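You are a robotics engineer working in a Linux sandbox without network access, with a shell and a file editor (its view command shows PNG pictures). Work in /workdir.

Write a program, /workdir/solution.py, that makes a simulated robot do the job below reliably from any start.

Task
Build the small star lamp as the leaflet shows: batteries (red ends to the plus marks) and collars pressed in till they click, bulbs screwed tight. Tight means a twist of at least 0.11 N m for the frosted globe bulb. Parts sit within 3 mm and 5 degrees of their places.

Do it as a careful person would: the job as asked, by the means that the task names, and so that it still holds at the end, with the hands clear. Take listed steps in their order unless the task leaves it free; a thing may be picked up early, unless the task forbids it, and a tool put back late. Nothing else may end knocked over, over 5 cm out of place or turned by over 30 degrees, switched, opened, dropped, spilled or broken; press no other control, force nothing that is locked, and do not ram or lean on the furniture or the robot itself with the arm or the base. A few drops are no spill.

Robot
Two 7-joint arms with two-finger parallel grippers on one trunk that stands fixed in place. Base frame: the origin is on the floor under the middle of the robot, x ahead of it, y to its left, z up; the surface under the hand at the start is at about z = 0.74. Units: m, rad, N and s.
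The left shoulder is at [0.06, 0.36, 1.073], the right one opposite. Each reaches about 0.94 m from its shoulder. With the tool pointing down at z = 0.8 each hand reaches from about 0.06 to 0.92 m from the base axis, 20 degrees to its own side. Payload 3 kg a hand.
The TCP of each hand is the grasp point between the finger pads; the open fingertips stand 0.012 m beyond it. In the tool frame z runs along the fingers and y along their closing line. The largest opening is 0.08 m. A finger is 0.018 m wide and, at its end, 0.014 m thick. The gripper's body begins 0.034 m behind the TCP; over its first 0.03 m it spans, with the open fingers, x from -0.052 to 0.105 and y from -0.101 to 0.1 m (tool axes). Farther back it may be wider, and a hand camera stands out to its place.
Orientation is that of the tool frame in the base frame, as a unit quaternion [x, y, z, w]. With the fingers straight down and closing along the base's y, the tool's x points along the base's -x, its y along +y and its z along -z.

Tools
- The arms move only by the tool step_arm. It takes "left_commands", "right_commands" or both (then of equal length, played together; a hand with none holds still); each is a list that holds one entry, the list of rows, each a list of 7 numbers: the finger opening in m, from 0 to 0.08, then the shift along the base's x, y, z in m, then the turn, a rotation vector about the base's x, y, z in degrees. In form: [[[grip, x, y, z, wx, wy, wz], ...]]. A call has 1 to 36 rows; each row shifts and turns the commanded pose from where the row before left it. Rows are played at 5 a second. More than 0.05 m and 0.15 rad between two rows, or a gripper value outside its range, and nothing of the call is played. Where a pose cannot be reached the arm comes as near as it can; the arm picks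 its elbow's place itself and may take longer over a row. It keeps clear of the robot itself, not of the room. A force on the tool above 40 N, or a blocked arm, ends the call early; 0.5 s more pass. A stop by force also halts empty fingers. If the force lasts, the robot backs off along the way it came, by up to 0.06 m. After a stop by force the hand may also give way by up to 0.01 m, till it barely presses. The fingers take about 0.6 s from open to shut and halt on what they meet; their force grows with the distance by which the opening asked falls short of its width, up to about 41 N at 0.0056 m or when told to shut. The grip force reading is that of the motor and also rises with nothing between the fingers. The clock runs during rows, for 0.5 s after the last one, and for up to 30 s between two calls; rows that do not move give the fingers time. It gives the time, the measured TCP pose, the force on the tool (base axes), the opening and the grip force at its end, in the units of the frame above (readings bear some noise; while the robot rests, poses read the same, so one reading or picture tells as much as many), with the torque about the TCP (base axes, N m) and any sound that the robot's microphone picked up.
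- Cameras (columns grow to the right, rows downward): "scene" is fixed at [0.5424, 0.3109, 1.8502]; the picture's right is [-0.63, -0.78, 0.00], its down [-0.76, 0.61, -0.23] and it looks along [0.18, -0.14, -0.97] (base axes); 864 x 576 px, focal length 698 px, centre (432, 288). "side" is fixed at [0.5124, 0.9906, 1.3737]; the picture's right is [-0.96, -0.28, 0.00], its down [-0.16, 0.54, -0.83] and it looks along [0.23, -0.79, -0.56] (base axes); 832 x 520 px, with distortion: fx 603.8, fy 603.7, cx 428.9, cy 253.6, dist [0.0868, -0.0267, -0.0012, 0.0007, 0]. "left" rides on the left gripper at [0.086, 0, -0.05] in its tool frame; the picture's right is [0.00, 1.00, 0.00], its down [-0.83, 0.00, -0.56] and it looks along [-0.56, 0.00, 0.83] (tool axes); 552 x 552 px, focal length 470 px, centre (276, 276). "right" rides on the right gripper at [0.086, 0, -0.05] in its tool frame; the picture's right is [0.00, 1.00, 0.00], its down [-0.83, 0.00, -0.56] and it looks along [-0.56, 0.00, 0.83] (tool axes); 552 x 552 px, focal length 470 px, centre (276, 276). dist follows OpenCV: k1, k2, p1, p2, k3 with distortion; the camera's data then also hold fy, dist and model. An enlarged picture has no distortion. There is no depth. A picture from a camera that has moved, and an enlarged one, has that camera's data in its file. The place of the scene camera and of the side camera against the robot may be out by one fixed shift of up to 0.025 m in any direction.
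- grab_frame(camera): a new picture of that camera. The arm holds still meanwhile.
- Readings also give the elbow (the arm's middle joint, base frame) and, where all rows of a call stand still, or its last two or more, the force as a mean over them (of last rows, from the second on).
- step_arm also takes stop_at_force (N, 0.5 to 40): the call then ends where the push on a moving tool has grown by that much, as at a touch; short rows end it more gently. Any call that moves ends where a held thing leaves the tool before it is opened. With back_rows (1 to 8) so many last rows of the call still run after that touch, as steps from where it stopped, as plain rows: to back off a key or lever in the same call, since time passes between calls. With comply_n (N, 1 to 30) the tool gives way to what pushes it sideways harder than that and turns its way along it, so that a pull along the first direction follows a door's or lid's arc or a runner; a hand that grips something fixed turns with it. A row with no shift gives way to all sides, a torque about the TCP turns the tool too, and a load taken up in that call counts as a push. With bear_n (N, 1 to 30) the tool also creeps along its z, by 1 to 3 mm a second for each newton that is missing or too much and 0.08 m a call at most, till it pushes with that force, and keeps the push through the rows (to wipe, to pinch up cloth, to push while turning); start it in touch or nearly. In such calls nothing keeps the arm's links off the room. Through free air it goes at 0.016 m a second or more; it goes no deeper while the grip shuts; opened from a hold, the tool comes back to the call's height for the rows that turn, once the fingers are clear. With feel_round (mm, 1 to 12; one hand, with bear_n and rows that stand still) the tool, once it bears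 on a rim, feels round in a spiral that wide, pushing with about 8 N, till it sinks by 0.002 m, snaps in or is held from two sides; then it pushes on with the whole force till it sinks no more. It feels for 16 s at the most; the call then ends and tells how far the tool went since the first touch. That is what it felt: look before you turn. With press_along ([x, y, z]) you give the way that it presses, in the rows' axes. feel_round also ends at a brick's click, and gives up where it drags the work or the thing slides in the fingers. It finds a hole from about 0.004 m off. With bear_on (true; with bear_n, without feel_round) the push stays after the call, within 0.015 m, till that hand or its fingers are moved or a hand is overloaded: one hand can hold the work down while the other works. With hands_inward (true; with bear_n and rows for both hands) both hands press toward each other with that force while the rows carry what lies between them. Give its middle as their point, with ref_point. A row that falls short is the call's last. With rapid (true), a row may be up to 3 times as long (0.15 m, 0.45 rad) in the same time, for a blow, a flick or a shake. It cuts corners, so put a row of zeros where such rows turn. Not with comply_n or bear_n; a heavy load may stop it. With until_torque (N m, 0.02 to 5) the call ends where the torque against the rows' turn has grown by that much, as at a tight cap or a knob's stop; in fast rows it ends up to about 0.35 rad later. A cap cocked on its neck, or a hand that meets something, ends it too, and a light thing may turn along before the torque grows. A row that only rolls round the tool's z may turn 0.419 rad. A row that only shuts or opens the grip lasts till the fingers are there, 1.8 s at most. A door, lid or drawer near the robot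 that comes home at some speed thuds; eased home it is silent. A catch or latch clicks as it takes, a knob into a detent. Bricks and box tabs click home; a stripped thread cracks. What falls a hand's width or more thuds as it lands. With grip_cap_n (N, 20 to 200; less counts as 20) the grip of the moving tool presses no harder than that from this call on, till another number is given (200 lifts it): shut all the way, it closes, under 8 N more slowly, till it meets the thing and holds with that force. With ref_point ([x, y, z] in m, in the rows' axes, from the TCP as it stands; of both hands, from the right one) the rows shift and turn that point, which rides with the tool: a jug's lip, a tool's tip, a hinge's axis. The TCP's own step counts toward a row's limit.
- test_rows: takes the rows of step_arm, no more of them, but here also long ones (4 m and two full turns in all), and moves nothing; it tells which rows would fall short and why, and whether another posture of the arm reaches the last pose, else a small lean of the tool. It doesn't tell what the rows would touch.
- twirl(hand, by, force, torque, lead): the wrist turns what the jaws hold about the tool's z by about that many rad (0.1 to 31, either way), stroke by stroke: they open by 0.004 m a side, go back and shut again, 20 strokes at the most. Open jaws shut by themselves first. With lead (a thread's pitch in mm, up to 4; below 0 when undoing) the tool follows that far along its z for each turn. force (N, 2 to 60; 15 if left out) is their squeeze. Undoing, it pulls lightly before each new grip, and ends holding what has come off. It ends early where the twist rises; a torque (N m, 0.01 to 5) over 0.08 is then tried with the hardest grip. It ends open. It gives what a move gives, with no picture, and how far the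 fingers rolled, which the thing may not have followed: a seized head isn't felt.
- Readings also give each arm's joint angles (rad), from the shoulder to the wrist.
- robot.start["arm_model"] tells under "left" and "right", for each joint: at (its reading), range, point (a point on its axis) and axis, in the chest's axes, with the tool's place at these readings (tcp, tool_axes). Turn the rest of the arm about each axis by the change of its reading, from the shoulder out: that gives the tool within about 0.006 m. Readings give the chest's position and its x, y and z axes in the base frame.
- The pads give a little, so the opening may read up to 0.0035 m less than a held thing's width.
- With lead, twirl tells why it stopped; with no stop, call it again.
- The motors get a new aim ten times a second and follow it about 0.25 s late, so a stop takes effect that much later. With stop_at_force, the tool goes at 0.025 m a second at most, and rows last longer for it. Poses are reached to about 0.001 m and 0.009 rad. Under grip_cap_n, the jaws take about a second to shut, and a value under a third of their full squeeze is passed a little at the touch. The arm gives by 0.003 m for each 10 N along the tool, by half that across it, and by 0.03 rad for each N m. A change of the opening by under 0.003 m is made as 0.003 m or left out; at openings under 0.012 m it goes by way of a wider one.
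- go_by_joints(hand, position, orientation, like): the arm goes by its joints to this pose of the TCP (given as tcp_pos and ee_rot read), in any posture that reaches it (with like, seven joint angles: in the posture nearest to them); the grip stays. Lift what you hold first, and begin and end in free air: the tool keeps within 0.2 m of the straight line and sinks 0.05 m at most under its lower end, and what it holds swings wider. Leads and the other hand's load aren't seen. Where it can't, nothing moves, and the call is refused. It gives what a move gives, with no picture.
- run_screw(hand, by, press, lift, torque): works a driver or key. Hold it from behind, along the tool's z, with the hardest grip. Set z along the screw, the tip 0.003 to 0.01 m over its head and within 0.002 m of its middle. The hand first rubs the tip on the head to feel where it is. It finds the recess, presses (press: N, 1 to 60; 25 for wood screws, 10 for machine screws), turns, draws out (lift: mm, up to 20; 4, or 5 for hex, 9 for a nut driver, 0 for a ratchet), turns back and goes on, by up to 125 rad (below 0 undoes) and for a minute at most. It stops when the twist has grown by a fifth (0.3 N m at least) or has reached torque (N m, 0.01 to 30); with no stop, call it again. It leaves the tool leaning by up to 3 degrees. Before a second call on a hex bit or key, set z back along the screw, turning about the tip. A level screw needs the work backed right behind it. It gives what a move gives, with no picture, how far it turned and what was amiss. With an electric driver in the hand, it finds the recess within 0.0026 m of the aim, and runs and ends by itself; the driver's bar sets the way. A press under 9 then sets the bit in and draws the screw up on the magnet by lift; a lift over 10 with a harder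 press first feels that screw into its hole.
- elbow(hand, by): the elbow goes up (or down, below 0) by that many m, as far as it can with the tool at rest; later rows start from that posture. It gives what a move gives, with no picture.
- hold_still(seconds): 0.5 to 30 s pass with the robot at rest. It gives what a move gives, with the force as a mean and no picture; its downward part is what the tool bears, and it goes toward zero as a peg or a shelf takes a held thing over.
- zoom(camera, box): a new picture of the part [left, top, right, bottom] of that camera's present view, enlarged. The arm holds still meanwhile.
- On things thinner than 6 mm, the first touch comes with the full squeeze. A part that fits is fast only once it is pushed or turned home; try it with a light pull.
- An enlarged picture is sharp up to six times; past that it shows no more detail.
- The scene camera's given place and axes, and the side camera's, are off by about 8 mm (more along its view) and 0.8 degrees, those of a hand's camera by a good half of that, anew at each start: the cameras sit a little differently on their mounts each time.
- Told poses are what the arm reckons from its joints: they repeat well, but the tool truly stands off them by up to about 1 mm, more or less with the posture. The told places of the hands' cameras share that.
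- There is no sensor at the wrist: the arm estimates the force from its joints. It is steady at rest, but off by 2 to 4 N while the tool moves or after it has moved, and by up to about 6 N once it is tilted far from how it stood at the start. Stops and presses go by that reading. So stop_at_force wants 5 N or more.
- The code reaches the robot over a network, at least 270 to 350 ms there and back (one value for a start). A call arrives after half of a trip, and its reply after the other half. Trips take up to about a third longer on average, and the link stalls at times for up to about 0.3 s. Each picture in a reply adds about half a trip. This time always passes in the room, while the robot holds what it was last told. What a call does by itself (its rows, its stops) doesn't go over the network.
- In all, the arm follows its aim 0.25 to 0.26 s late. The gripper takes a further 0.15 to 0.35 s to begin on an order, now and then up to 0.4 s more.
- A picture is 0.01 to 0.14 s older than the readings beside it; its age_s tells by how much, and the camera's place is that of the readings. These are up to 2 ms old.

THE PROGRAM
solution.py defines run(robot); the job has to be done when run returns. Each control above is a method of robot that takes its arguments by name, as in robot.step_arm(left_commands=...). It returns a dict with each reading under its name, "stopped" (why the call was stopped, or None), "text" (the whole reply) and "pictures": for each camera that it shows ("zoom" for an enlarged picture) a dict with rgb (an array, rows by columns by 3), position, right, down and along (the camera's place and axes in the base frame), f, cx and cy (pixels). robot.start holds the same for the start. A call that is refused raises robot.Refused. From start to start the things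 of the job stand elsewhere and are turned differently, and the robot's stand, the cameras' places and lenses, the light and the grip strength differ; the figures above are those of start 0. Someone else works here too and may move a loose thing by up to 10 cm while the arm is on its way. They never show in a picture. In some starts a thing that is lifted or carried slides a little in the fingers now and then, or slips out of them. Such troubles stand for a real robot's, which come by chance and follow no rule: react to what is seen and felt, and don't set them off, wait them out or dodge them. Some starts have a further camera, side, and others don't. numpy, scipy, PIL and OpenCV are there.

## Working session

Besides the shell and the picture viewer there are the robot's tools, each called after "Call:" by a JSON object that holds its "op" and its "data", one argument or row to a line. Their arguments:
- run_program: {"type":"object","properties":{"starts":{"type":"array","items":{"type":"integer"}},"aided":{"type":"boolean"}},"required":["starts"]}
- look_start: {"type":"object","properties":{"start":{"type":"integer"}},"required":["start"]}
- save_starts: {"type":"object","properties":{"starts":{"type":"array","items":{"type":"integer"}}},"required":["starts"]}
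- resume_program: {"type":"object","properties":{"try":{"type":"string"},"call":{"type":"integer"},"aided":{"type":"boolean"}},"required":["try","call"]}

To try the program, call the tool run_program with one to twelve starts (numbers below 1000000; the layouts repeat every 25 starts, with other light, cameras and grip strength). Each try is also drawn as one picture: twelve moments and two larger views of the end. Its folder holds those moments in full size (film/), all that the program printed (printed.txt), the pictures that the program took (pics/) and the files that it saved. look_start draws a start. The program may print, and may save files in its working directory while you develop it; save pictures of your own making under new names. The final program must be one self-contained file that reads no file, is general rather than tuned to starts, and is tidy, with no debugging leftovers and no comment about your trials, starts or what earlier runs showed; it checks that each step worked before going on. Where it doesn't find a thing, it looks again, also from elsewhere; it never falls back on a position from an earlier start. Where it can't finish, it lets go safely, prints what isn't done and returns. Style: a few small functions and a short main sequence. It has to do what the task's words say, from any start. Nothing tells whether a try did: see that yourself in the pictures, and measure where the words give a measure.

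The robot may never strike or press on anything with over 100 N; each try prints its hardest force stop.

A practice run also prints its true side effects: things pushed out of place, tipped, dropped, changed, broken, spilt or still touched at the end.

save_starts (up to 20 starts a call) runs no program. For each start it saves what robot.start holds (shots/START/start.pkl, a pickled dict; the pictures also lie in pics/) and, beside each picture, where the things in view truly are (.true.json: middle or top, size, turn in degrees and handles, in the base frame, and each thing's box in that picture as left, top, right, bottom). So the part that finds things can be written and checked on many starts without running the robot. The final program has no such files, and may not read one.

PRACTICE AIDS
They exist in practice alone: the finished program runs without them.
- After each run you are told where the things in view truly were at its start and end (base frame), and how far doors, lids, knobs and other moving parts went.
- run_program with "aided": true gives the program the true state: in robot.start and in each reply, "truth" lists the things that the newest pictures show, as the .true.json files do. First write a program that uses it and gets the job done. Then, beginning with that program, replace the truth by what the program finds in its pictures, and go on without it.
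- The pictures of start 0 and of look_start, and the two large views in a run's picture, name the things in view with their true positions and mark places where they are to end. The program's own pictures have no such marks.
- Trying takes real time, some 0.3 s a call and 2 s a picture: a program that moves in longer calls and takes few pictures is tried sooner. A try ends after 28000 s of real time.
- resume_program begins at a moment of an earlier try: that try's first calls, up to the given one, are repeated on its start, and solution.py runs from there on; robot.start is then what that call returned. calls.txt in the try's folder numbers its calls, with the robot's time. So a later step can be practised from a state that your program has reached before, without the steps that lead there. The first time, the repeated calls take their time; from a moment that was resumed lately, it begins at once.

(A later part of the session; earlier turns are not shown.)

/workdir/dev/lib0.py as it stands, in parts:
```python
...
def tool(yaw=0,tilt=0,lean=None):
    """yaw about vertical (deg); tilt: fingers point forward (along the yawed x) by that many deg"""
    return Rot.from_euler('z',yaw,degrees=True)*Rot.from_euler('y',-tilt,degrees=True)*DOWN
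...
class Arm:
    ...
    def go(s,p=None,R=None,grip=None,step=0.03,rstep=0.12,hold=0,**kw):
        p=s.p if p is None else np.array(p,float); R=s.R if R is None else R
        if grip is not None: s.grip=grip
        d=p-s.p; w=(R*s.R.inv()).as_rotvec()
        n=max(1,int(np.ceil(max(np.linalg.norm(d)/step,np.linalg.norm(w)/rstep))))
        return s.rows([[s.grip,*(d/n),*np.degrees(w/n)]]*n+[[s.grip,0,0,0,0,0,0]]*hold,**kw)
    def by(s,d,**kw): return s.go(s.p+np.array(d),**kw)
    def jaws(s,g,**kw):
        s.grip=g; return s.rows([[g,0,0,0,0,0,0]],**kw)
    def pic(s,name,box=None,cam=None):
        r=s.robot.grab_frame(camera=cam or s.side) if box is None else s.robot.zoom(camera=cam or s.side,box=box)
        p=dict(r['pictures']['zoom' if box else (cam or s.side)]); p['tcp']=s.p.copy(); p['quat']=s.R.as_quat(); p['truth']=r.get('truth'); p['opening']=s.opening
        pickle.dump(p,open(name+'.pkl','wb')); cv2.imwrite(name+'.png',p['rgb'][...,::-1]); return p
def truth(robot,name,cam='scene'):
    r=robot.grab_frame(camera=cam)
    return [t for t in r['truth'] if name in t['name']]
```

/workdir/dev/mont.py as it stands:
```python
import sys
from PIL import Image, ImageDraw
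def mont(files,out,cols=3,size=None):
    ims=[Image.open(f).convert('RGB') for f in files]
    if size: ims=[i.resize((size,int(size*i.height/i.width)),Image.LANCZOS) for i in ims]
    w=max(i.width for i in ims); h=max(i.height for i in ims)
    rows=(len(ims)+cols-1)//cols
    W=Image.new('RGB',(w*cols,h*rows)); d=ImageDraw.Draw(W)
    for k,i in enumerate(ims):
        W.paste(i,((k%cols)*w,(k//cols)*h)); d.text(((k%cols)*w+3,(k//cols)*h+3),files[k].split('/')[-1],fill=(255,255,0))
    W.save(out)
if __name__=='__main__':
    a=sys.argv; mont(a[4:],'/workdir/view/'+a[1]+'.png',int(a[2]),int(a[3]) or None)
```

View /workdir/view/a.png

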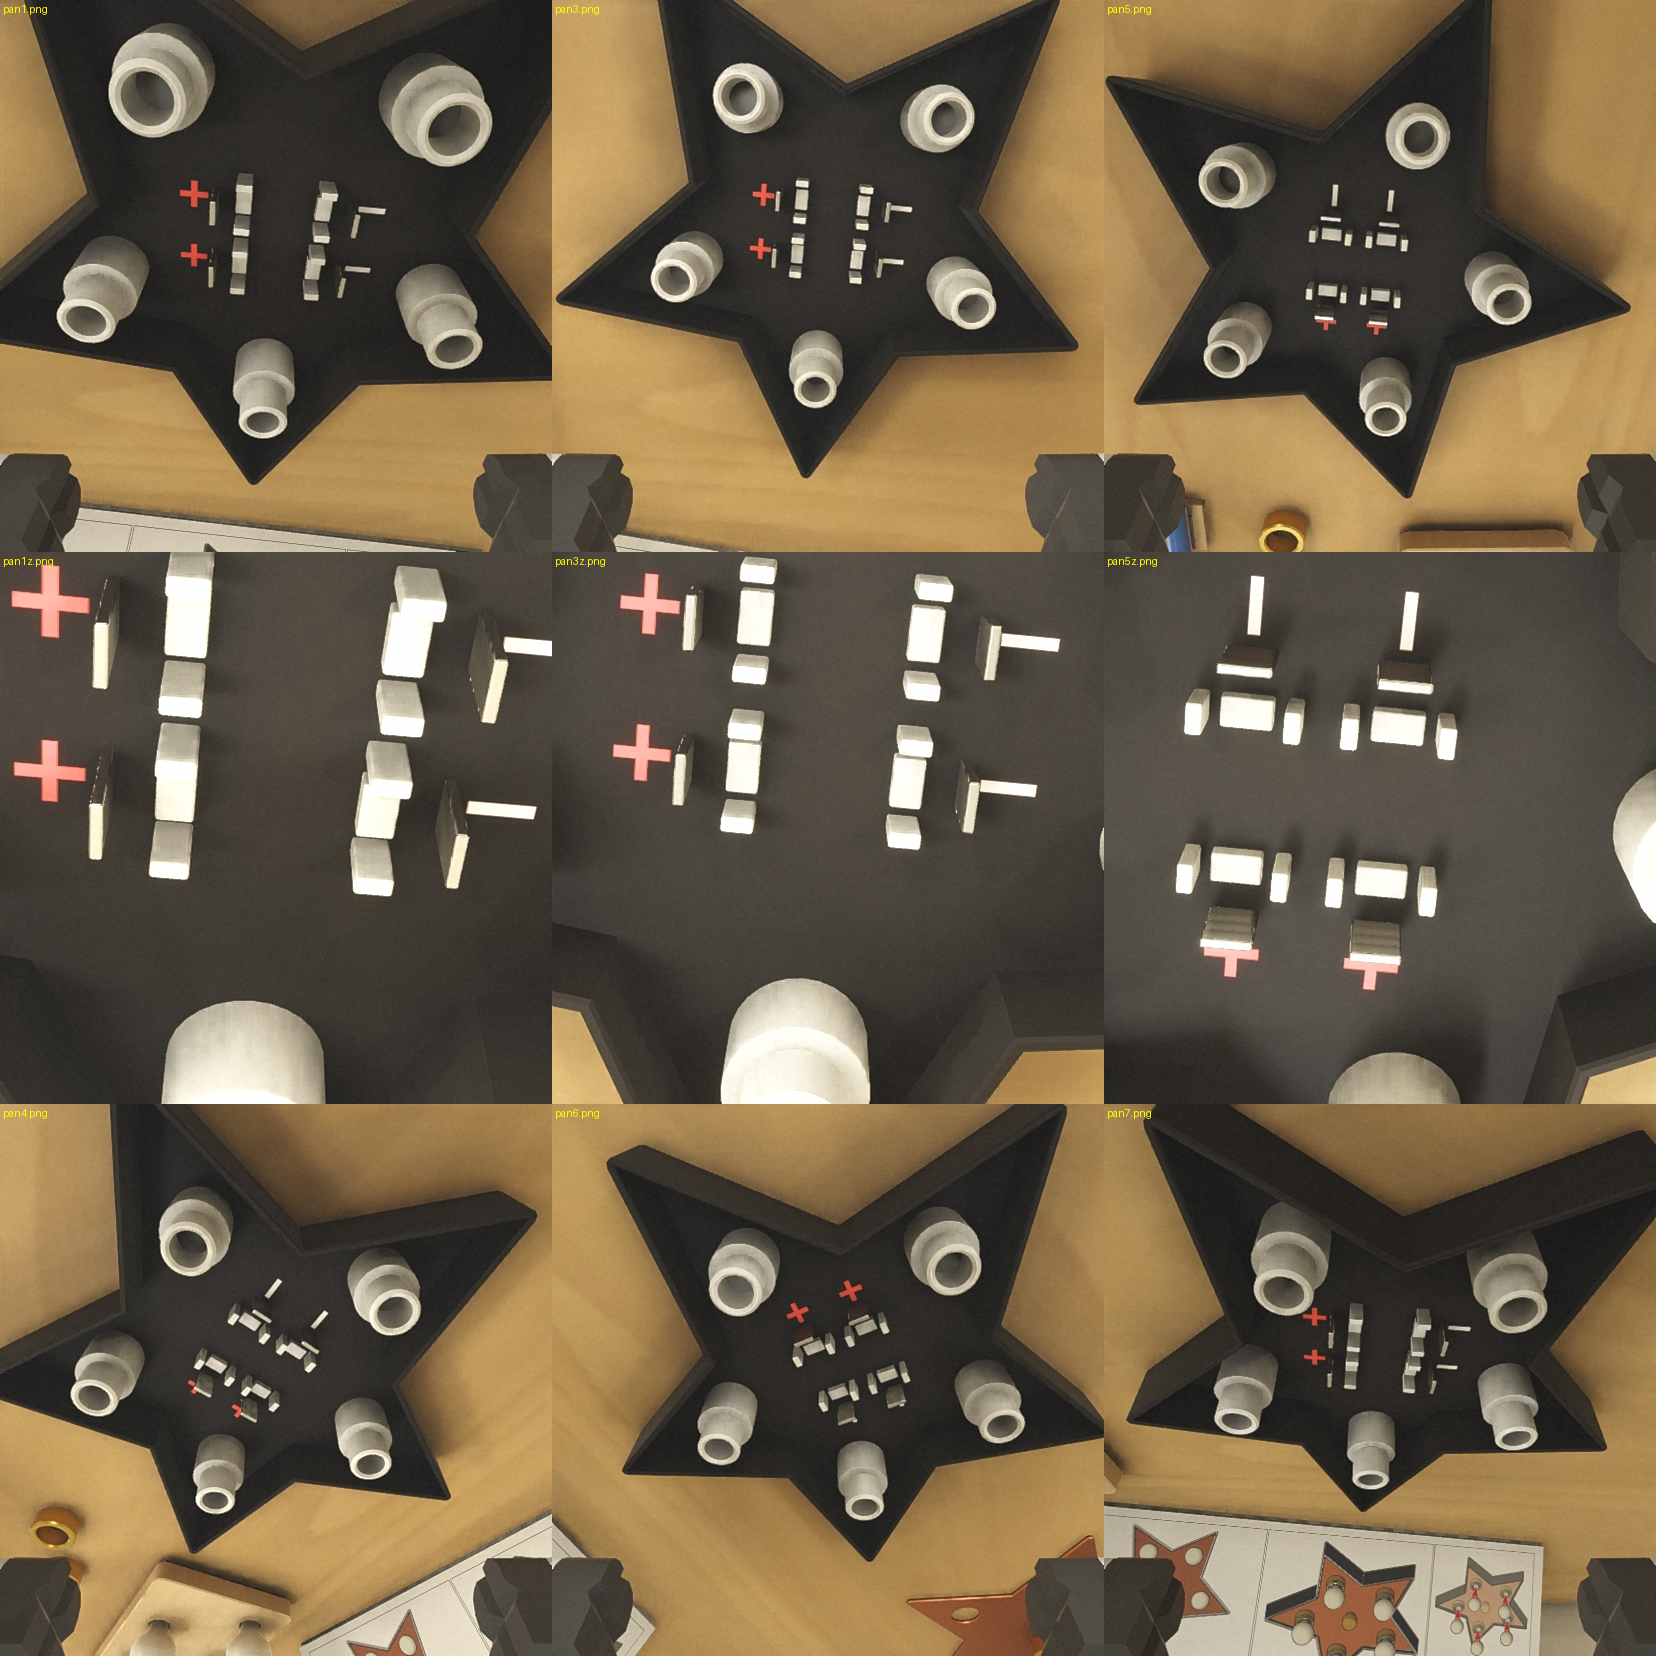

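View /workdir/view/b.png

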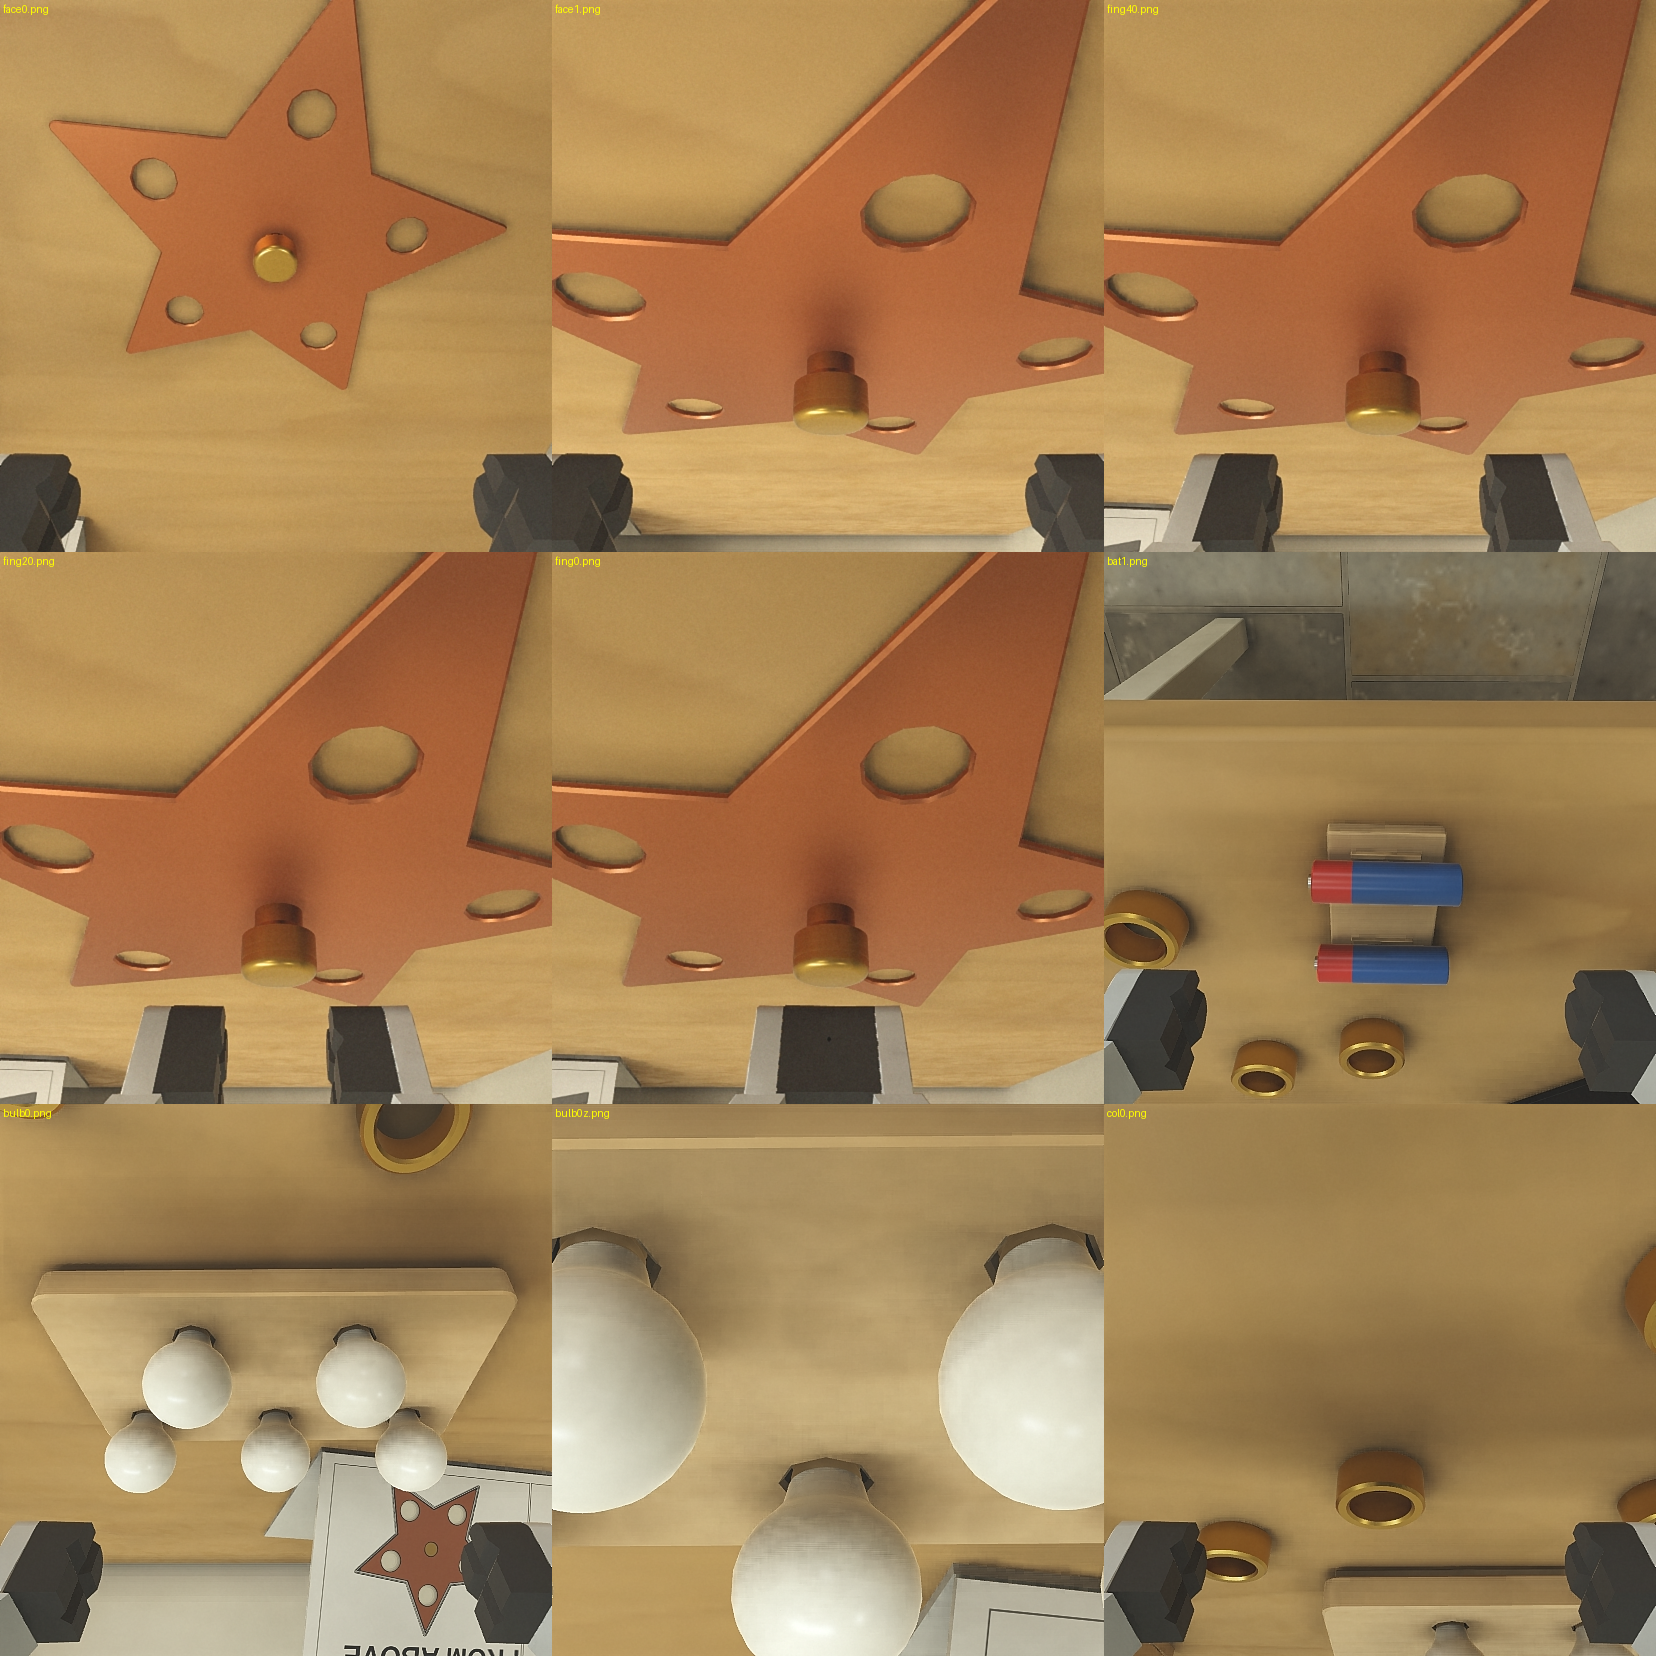

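```bash
cd /workdir/dev; cat > geo.py <<'E'
import numpy as np, pickle, cv2
from scipy.spatial.transform import Rotation as Rot
from scipy.optimize import least_squares
from scipy.ndimage import map_coordinates, gaussian_filter
def load(f): return pickle.load(open(f,'rb'))
def campose(p,he=np.zeros(6)):
    A=np.array([p['right'],p['down'],p['along']]).T
    u,_,vt=np.linalg.svd(A); A=u@vt
    return p['position']+A@he[:3], A@Rot.from_rotvec(he[3:6]).as_matrix()
def proj(p,X,he=np.zeros(6)):
    c,A=campose(p,he); q=(np.asarray(X)-c)@A
    return q[...,:2]/q[...,2:]*p['f']+[p['cx'],p['cy']]
def ray(p,uv,he=np.zeros(6)):
    c,A=campose(p,he); uv=np.asarray(uv,float)
    d=np.concatenate([(uv-[p['cx'],p['cy']])/p['f'],np.ones(uv.shape[:-1]+(1,))],-1)@A.T
    return c,d
def onplane(p,uv,z,he=np.zeros(6)):
    c,d=ray(p,uv,he); return c+d*((z-c[2])/d[...,2:])
def edge(img,uv,n,reach,sign=1):
    t=np.arange(-reach,reach+.01,0.5)
    P=uv[:,None]+n[:,None]*t[None,:,None]-0.5
    v=map_coordinates(img,[P[...,1],P[...,0]],order=1,mode='nearest')
    g=np.gradient(v,axis=1)*2
    g=np.abs(g) if sign==0 else g*sign
    k=np.clip(g.argmax(1),1,len(t)-2); i=np.arange(len(k))
    a,b,c=g[i,k-1],g[i,k],g[i,k+1]
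    off=t[k]+0.5*np.clip(0.5*(a-c)/np.minimum(a-2*b+c,-1e-6),-1,1)
    return uv+n*off[:,None],b
def ortho(p,he,c,z,half,res,yaw=0):
    g=np.arange(-half,half,res); U,V=np.meshgrid(g,g)
    cs,sn=np.cos(yaw),np.sin(yaw)
    X=np.stack([c[0]+cs*U+sn*V,c[1]+sn*U-cs*V,np.full_like(U,z)],-1)
    uv=(proj(p,X,he)-0.5).astype(np.float32)
    return cv2.remap(p['rgb'],uv[...,0],uv[...,1],cv2.INTER_CUBIC)
E
cat > fit0.py <<'E'
from geo import *
D='/workdir/runs/004_start0/'
man={1:[(147,94),(454,123),(453,346),(263,420),(86,318)],3:[(187,97),(398,118),(423,307),(264,388),(122,281)],5:[(119,181),(315,138),(405,303),(281,417),(121,357)],
4:[(187,135),(393,208),(370,357),(215,394),(94,290)],6:[(180,187),(404,166),(452,321),(311,401),(166,342)],7:[(179,187),(417,205),(415,332),(266,375),(132,314)]}
P={k:load(D+f'pan{k}.pkl') for k in range(8)}
def socks(x): 
    a=x[2]+np.arange(5)*2*np.pi/5
    return np.stack([x[0]+x[3]*np.cos(a),x[1]+x[3]*np.sin(a),np.full(5,x[4])],1)
x=np.array([0.774,0.147,-0.1,0.072,0.785,0,0,0,0,0,0,0.011,0.0075])
def res(x):
    r=[]
    for k,m in man.items():
        uv=proj(P[k],socks(x),x[5:11]); m=np.array(m)
        j=np.linalg.norm(uv[:,None]-m[None],axis=2).argmin(1); r.append((uv-m[j]).ravel())
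    return np.concatenate(r+[x[5:8]/0.02,x[8:11]/0.03])
s=least_squares(res,x,x_scale=0.01); x=s.x; print(x.round(5),np.sqrt(np.mean(s.fun**2)))
th=np.linspace(0,2*np.pi,40,endpoint=False); ring=np.stack([np.cos(th),np.sin(th),0*th],1)
for it in range(4):
    obs=[]
    for k,p in P.items():
        g=gaussian_filter(p['rgb'].mean(2),0.7)
        for i in range(5):
            for ri,sg in ((11,-1),(12,1)):
                X=socks(x)[i]+ring*x[ri]; uv=proj(p,X,x[5:11]); t=np.roll(uv,-1,0)-np.roll(uv,1,0); n=np.stack([t[:,1],-t[:,0]],1); n/=np.linalg.norm(n,axis=1)[:,None]
                n*=np.sign(((uv-uv.mean(0))*n).sum(1))[:,None]
                e,st=edge(g,uv,n,3,sg); obs.append((k,i,ri,e,n,np.clip(st/15,0,1)))
    def res(x):
        S=socks(x); return np.concatenate([w*((proj(P[k],S[i]+ring*x[ri],x[5:11])-e)*n).sum(1) for k,i,ri,e,n,w in obs]+[x[5:8]/0.005,x[8:11]/0.01])
    s=least_squares(res,x,x_scale=0.01,loss='soft_l1',f_scale=0.5); x=s.x; print(x.round(5),np.sqrt(np.mean(s.fun**2)))
print([np.sqrt(np.mean(s.fun[k*400:(k+1)*400]**2)).round(2) for k in range(8)])
# per picture pan pose with the common hand-eye
for kk in range(8):
    def r2(y):
        z=x.copy(); z[:3]=y[:3]; z[4]=y[3]; S=socks(z)
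        return np.concatenate([w*((proj(P[k],S[i]+ring*x[ri],x[5:11])-e)*n).sum(1) for k,i,ri,e,n,w in obs if k==kk])
    s2=least_squares(r2,x[[0,1,2,4]],x_scale=0.01,loss='soft_l1',f_scale=0.5); print(kk,((s2.x-x[[0,1,2,4]])*1000).round(2),np.sqrt(np.mean(s2.fun**2)).round(2))
np.save('x0.npy',x)
E
python3 fit0.py
```

```text
[ 7.6111e-01  1.4891e-01 -1.0059e-01  7.4810e-02  7.8246e-01  7.1000e-04
 -2.8700e-03  7.4900e-03 -3.3600e-03 -2.2500e-03 -1.0500e-03  1.1000e-02
  7.5000e-03] 1.4720883977851023
[ 0.76136  0.1483  -0.09748  0.07389  0.78411 -0.00088 -0.00265  0.00827
 -0.00257  0.00298 -0.0026   0.01062  0.0072 ] 0.8681692210528185
[ 0.7613   0.14829 -0.09863  0.07426  0.78477 -0.00101 -0.00286  0.00655
 -0.00439  0.00334 -0.00117  0.01067  0.00727] 0.5507169044087938
[ 0.76129  0.14829 -0.09876  0.07427  0.78478 -0.001   -0.00286  0.00649
 -0.0044   0.00329 -0.00105  0.01068  0.00727] 0.5491229992364289
[ 0.76129  0.14829 -0.09877  0.07427  0.78478 -0.001   -0.00286  0.00649
 -0.0044   0.00329 -0.00105  0.01068  0.00727] 0.5493620069562486
[np.float64(0.37), np.float64(0.46), np.float64(0.62), np.float64(0.55), np.float64(0.49), np.float64(0.7), np.float64(0.58), np.float64(0.56)]
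0 [ 0.14 -0.03 -0.04 -0.21] 0.35
1 [0.06 0.02 0.4  0.05] 0.44
2 [ 0.02  0.03 -0.17  0.1 ] 0.62
3 [-0.02  0.01 -0.13 -0.05] 0.55
4 [-0.18  0.19 -0.18  0.14] 0.4
5 [-0.02 -0.06 -1.13  0.01] 0.67
6 [ 0.01  0.07  0.43 -0.39] 0.48
7 [-0.14  0.07  1.04  0.23] 0.51
```

```bash
cd /workdir/dev; cat > ov0.py <<'E'
from geo import *
D='/workdir/runs/004_start0/'
x=np.load('x0.npy'); he=x[5:11]
a=x[2]+np.arange(5)*2*np.pi/5; S=np.stack([x[0]+x[3]*np.cos(a),x[1]+x[3]*np.sin(a),np.full(5,x[4])],1)
rows=[]
for k in (1,3,5,7):
    p=load(D+f'pan{k}.pkl'); row=[]
    for s in S:
        im=ortho(p,he,s,s[2],0.017,0.0001)
        for r in x[11:13]: cv2.circle(im,(170*16,170*16),int(r/0.0001*16),(255,0,0),1,cv2.LINE_AA,4)
        row.append(im)
    rows.append(np.hstack(row))
cv2.imwrite('../view/a.png',np.vstack(rows)[...,::-1])
E
python3 ov0.py
```

```text
(no output)
```

View /workdir/view/a.png

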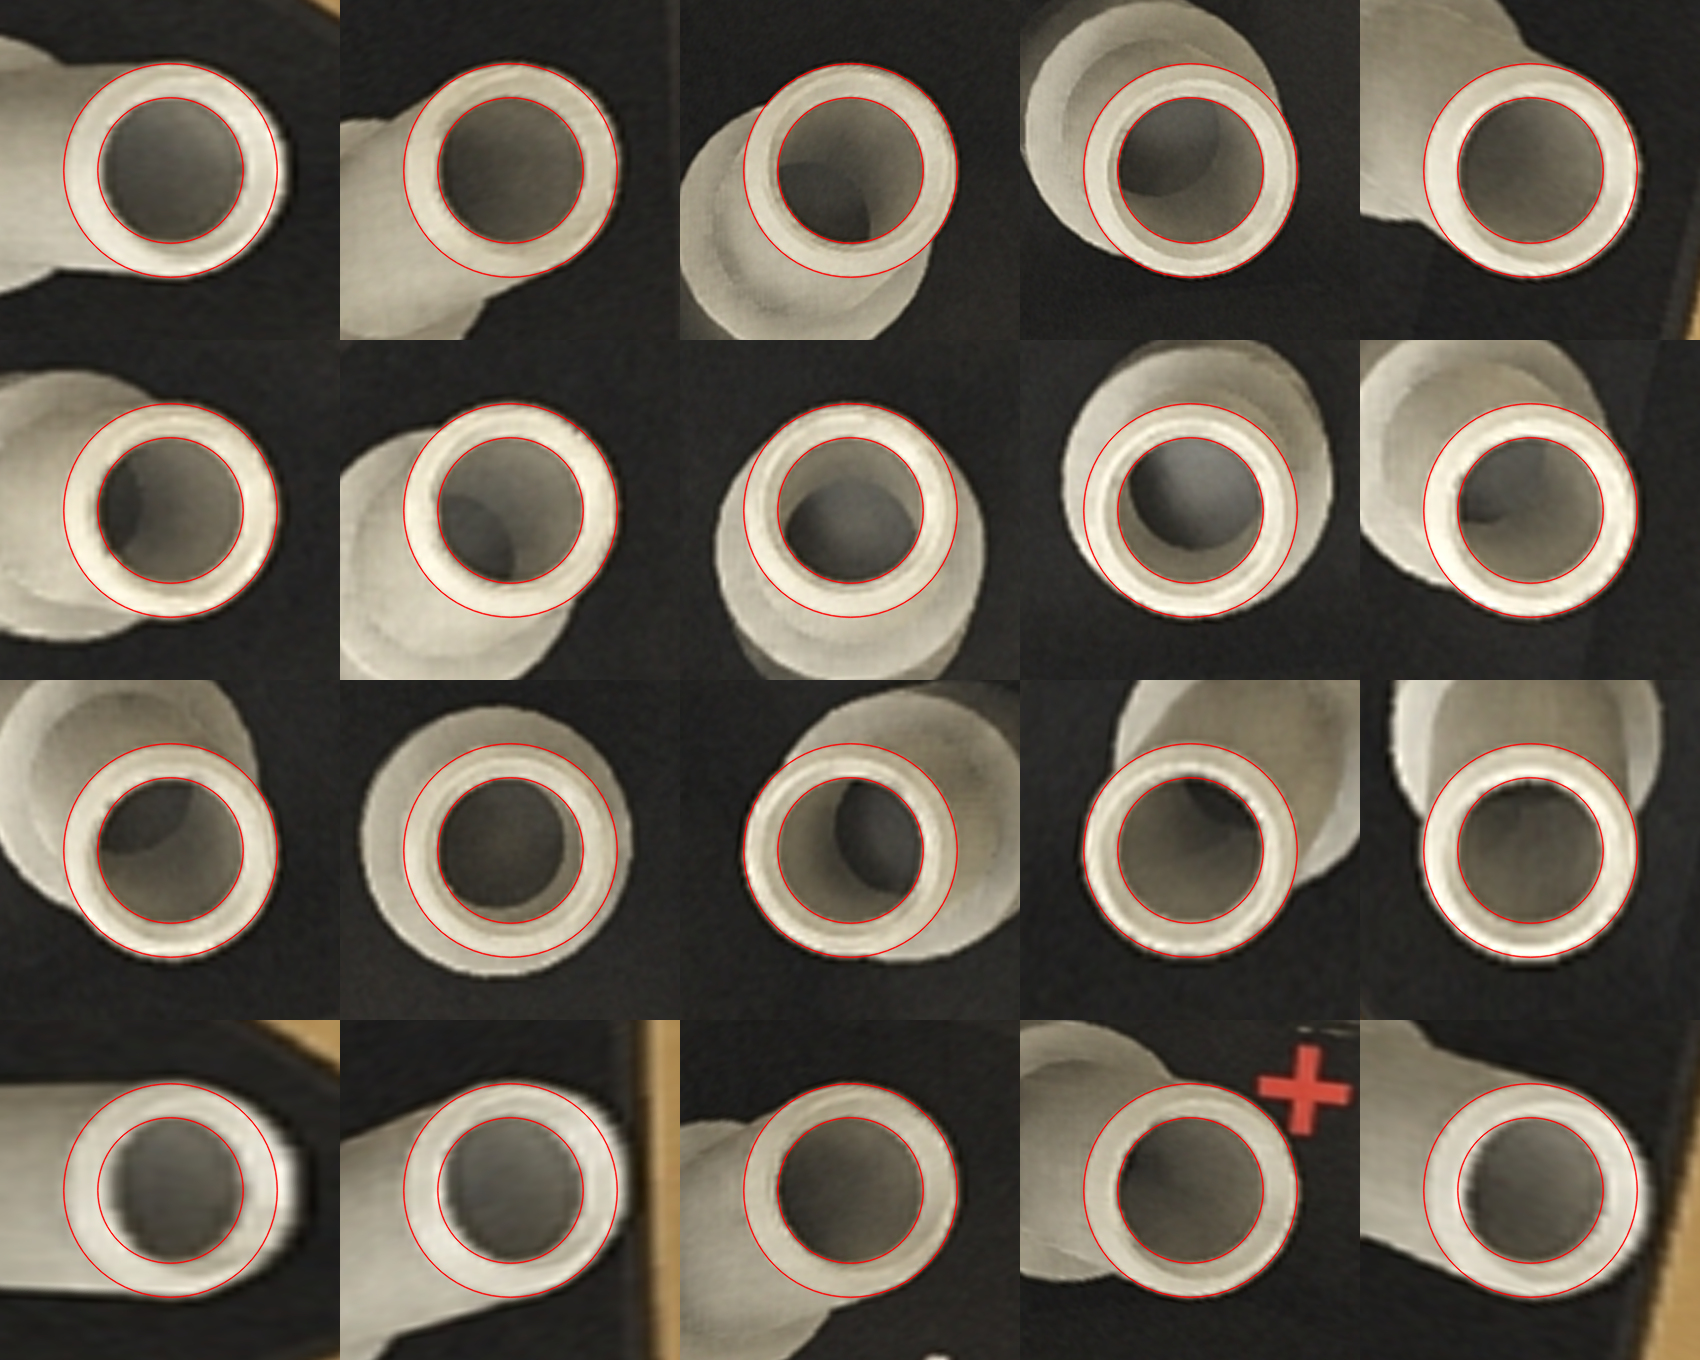

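```bash
cd /workdir/dev; cat > m1.py <<'E'
from geo import *
D='/workdir/runs/004_start0/'
x=np.load('x0.npy'); he=x[5:11]
def topan(X):
    d=X-[x[0],x[1],0.74]; c,s=np.cos(x[2]),np.sin(x[2]); return (np.array([c*d[0]+s*d[1],-s*d[0]+c*d[1],d[2]])*1000).round(1)
def tri(obs):
    A=np.zeros((3,3));b=np.zeros(3);L=[]
    for n,uv in obs:
        c,d=ray(load(D+n+'.pkl'),uv,he); d/=np.linalg.norm(d); M=np.eye(3)-np.outer(d,d); A+=M;b+=M@c;L.append((M,c))
    X=np.linalg.solve(A,b); return X,max(np.linalg.norm(M@(X-c)) for M,c in L)*1000
for name,obs in [('plus near',[('pan1z',(50,50)),('pan3z',(98,53))]),('plus far',[('pan1z',(50,219)),('pan3z',(90,200))]),
 ('plus near2',[('pan1',(194,194)),('pan6',(298,187)),('pan7',(210,213))]),('plus far2',[('pan1',(194,255)),('pan6',(245,208)),('pan7',(210,253))]),
 ('minus far',[('pan1z',(502,259)),('pan3z',(456,237)),('pan5z',(306,69))]),
 ('clip top far -y outer',[('pan1z',(169,318)),('pan3z',(185,271)),('pan5z',(322,346))]),
 ('clip top far +y outer',[('pan1z',(373,334)),('pan3z',(352,288)),('pan5z',(342,192))]),
 ('clip top far +y inner',[('pan1z',(390,237)),('pan3z',(363,196)),('pan5z',(245,182))]),
 ('clip top near +y inner',[('pan1z',(402,174)),('pan3z',(371,140)),('pan5z',(188,177))]),
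 ('clip top near +y outer',[('pan1z',(425,57)),('pan3z',(384,41)),('pan5z',(89,167))]),
 ('saddle far +y',[('pan3z',(355,230)),('pan5z',(294,177))]),
 ('plate far +y',[('pan1z',(457,310)),('pan3z',(420,255)),('pan5z',(301,135))]),
 ('plate far -y',[('pan1z',(96,280)),('pan3z',(128,227)),('pan5z',(271,406))]),
 ('tip far',[('pan1',(254,484)),('pan3',(254,477)),('pan5',(526,308)),('pan4',(447,394))]),
 ]:
    X,e=tri(obs); print(name,topan(X),e.round(2))
ims=[]
for k in ('pan3','pan5','pan0'):
    p=load(D+k+'.pkl'); ims.append(ortho(p,he,x[:2],0.772,0.145,0.0005,x[2]))
ims2=[]
for k,z in (('pan3z',0.754),('pan5z',0.754),('pan5z',0.746)):
    p=load(D+k+'.pkl'); im=ortho(p,he,x[:2],z,0.03625,0.000125,x[2]); ims2.append(im[:580,:580])
cv2.imwrite('../view/a.png',np.vstack([np.hstack([i[:580,:580] for i in ims]),np.hstack(ims2)])[...,::-1])
E
python3 m1.py
```

```text
plus near [-14.5 -36.1   6.2] 0.04
plus far [ 14.1 -36.    6.9] 0.01
plus near2 [-14.4 -36.3   6.1] 0.1
plus far2 [ 14.7 -36.4   5.7] 0.22
minus far [14.7 36.2  6.3] 0.08
clip top far -y outer [ 23.4 -15.8  17.2] 0.47
clip top far +y outer [23.5 16.  17.4] 0.09
clip top far +y inner [ 5.3 16.  17.2] 0.18
clip top near +y inner [-5.4 16.  17.2] 0.04
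clip top near +y outer [-23.7  16.2  17.3] 0.16
saddle far +y [14.5 15.9  9.1] 0.12
plate far +y [14.4 27.2 21.9] 0.16
plate far -y [ 14.4 -27.   21.9] 0.13
tip far [137.2   0.2  35.4] 0.73
```

View /workdir/view/a.png

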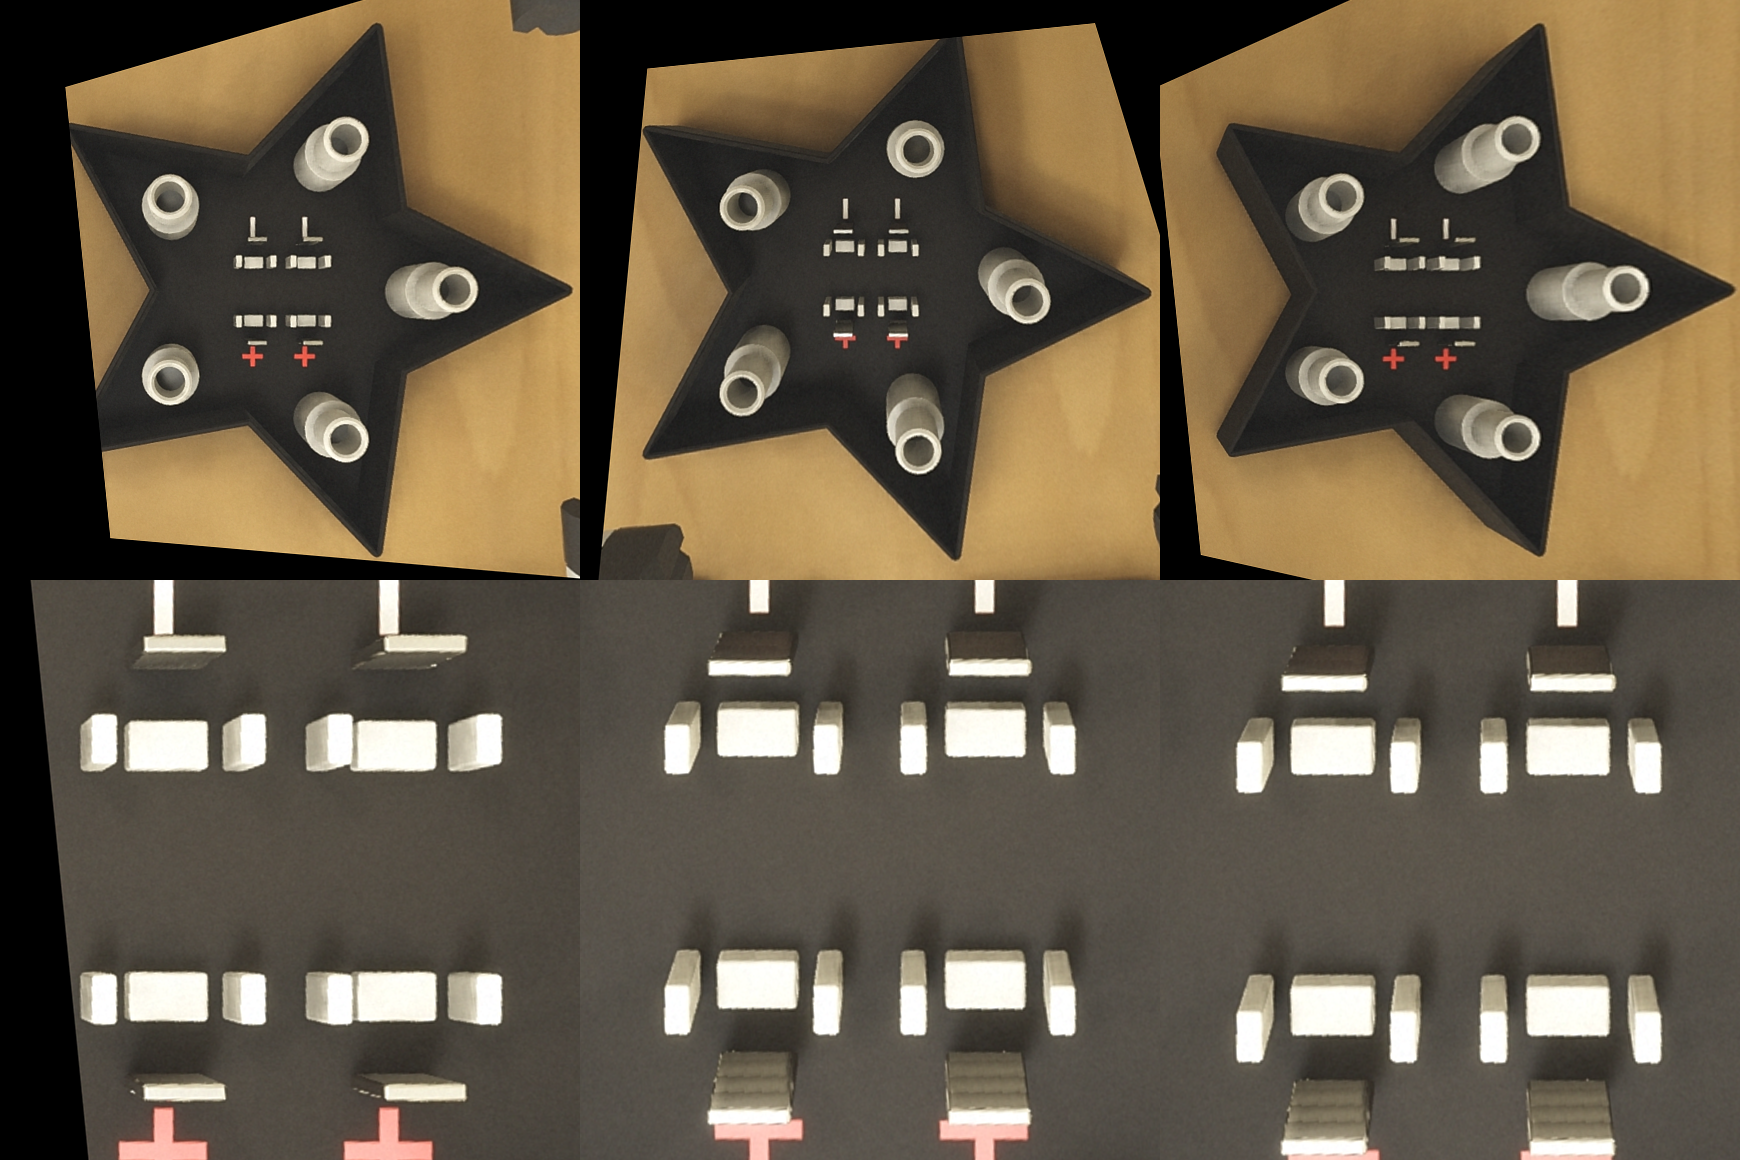

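```bash
cd /workdir/dev; cat > e2.py <<'E'
def run(robot):
    L=Arm(robot,'left'); R=Arm(robot,'right')
    R.go([0.55,-0.15,0.95],tool(),grip=0.035)
    L.go([0.55,0.16,0.93],tool(-90,56))
    L.pic('gside'); L.pic('gsidez',[216,260,336,380])
    R.go(R=tool(-90)); L.pic('gfront'); L.pic('gfrontz',[206,250,346,390])
    R.go([0.55,-0.3,1.0],tool())
    c=np.array([0.7613,0.1483]); a=-0.0988+np.radians(144)
    s=c+0.0743*np.array([np.cos(a),np.sin(a)])
    L.go([s[0],s[1],0.86],tool(),grip=0.04)
    L.go([s[0],s[1],0.785],step=0.015); L.pic('sock0')
    L.jaws(0.0); L.pic('sock1')
    L.by([-0.08,-0.02,0],step=0.01)
    L.jaws(0.04)
    L.by([0,0,0.1])
    L.go([0.62,0.13,0.96]); L.pic('panmoved')
    print(truth(robot,'pan','left'))
E
cat lib0.py e2.py > ../solution.py
```

```text
(no output)
```

Call:
{"op": "run_program", "data": {
  "starts": [0],
  "aided": true
}}

```text
start 0: the program ran to its end; ended at 33 s after 19 calls; force stops 0; side effects: none; picture: runs/005_start0/film.png
truly, at the start (base frame, m): black star pan middle [0.774, 0.147, 0.762], turned -96.0 degrees; copper star face middle [0.763, 0.485, 0.753], turned -68.0 degrees; blue battery middle [0.598, -0.039, 0.753], turned -92.0 degrees; blue battery middle [0.639, -0.041, 0.753], turned -91.0 degrees; brass collar middle [0.708, -0.045, 0.747], turned -114.0 degrees; brass collar middle [0.727, -0.098, 0.747], turned -84.0 degrees; brass collar middle [0.711, -0.206, 0.747], turned -89.0 degrees; brass collar middle [0.628, -0.132, 0.747], turned -114.0 degrees; brass collar middle [0.76, -0.269, 0.747], turned -68.0 degrees; frosted globe bulb middle [0.876, -0.069, 0.773], turned -89.0 degrees; frosted globe bulb middle [0.877, -0.137, 0.773], turned -89.0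 degrees; frosted globe bulb middle [0.878, -0.205, 0.773], turned -89.0 degrees; frosted globe bulb middle [0.812, -0.104, 0.773], turned -89.0 degrees; frosted globe bulb middle [0.813, -0.172, 0.773], turned -89.0 degrees; gingerbread fence middle [0.699, -0.397, 0.77], turned -90.0 degrees; flat-topped fir biscuit middle [0.749, -0.402, 0.785], turned -90.0 degrees
truly, at the end (base frame, m): black star pan middle [0.704, 0.134, 0.762], turned -88.0 degrees; copper star face middle [0.763, 0.485, 0.753], turned -68.0 degrees; blue battery middle [0.598, -0.039, 0.753], turned -92.0 degrees; blue battery middle [0.639, -0.041, 0.753], turned -91.0 degrees; brass collar middle [0.708, -0.045, 0.747], turned -114.0 degrees; brass collar middle [0.727, -0.098, 0.747], turned -84.0 degrees; brass collar middle [0.711, -0.206, 0.747], turned -89.0 degrees; brass collar middle [0.628, -0.132, 0.747], turned -114.0 degrees; brass collar middle [0.76, -0.269, 0.747], turned -68.0 degrees; frosted globe bulb middle [0.876, -0.069, 0.773], turned -89.0 degrees; frosted globe bulb middle [0.877, -0.137, 0.773], turned -89.0 degrees; frosted globe bulb middle [0.878, -0.205, 0.773], turned -89.0 degrees; frosted globe bulb middle [0.812, -0.104, 0.773], turned -89.0 degrees; frosted globe bulb middle [0.813, -0.172, 0.773], turned -89.0 degrees; battery rest middle [0.619, -0.04, 0.744], turned -92.0 degrees; gingerbread fence middle [0.699, -0.397, 0.77], turned -90.0 degrees
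 right_ft_force: [0.1, 0.2, 0.6] | right_torque: [-0.17, -0.05, 0.01] | right_opening: 0.0352 | right_grip_force: 0.0
    time_s: 5.8 | left_tcp_pos: [0.5488, 0.1605, 0.9305] | left_ee_rot: [0.625, 0.623, -0.331, 0.333] | left_ft_force: [0.1, 1.8, 2.8] | left_torque: [0.14, -0.07, 0.15] | left_opening: 0.0801 | left_grip_force: 0.1
    time_s: 10.3 | right_tcp_pos: [0.5502, -0.1499, 0.9501] | right_ee_rot: [0.708, 0.706, -0.001, 0.004] | right_ft_force: [0.2, -0.4, 1.3] | right_torque: [-0.08, 0.02, 0.02] | right_opening: 0.0352 | right_grip_force: 0.1
    time_s: 15.2 | right_tcp_pos: [0.5502, -0.3, 1.0009] | right_ee_rot: [-0.003, 1.0, 0.0, -0.002] | right_ft_force: [-1.4, -0.3, 0.1] | right_torque: [-0.07, -0.31, 0.17] | right_opening: 0.0352 | right_grip_force: 0.0
    time_s: 19.2 | left_tcp_pos: [0.7073, 0.1983, 0.86] | left_ee_rot: [0.0, 1.0, 0.001, -0.001] | left_ft_force: [0.1, 0.2, 1.4] | left_torque: [0.04, -0.33, 0.17] | left_opening: 0.04 | left_grip_force: 0.2
    time_s: 21.3 | left_tcp_pos: [0.7046, 0.1968, 0.7869] | left_ee_rot: [0.0, 1.0, 0.002, 0.0] | left_ft_force: [-2.5, -0.7, 5.5] | left_torque: [0.1, -0.01, 0.18] | left_opening: 0.0398 | left_grip_force: 0.0
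    time_s: 23.2 | left_tcp_pos: [0.7054, 0.1982, 0.7871] | left_ee_rot: [-0.003, 1.0, 0.0, 0.001] | left_ft_force: [-1.2, 2.2, 5.2] | left_mean force: [-1.89, 1.47, 5.33] | left_torque: [0.33, -0.06, 0.2] | left_opening: 0.0207 | left_grip_force: 40.9
    time_s: 27.0 | left_tcp_pos: [0.6254, 0.177, 0.7855] | left_ee_rot: [-0.002, 1.0, 0.001, -0.001] | left_ft_force: [-0.7, 0.6, -0.2] | left_torque: [0.33, -0.01, 0.27] | left_opening: 0.0209 | left_grip_force: 41.3
    time_s: 28.4 | left_tcp_pos: [0.6253, 0.1769, 0.7874] | left_ee_rot: [-0.003, 1.0, 0.0, 0.0] | left_ft_force: [0.3, -1.5, 3.0] | left_mean force: [-0.47, -0.43, 0.18] | left_torque: [-0.2, -0.21, 0.09] | left_opening: 0.0398 | left_grip_force: 0.2
    time_s: 30.8 | left_tcp_pos: [0.6252, 0.1775, 0.8853] | left_ee_rot: [-0.002, 1.0, 0.001, -0.001] | left_ft_force: [0.8, 0.0, 0.4] | left_torque: [-0.07, 0.01, -0.02] | left_opening: 0.0398 | left_grip_force: 0.0
    time_s: 32.2 | left_tcp_pos: [0.6198, 0.1302, 0.9604] | left_ee_rot: [-0.003, 1.0, 0.002, 0.0] | left_ft_force: [0.2, 0.2, 0.0] | left_torque: [0.05, -0.07, -0.04] | left_opening: 0.0398 | left_grip_force: 0.0
[{'name': 'black star pan', 'centre': [0.704, 0.134, 0.762], 'size': [0.263, 0.25, 0.045], 'yaw': -88.0, 'tilt': 0, 'foot_top_z': [0.74, 0.785]}]
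```

```bash
cd /workdir/runs/005_start0; python3 ../../dev/mont.py a 3 0 gside.png gsidez.png gfront.png gfrontz.png sock0.png sock1.png
```

```text
(no output)
```

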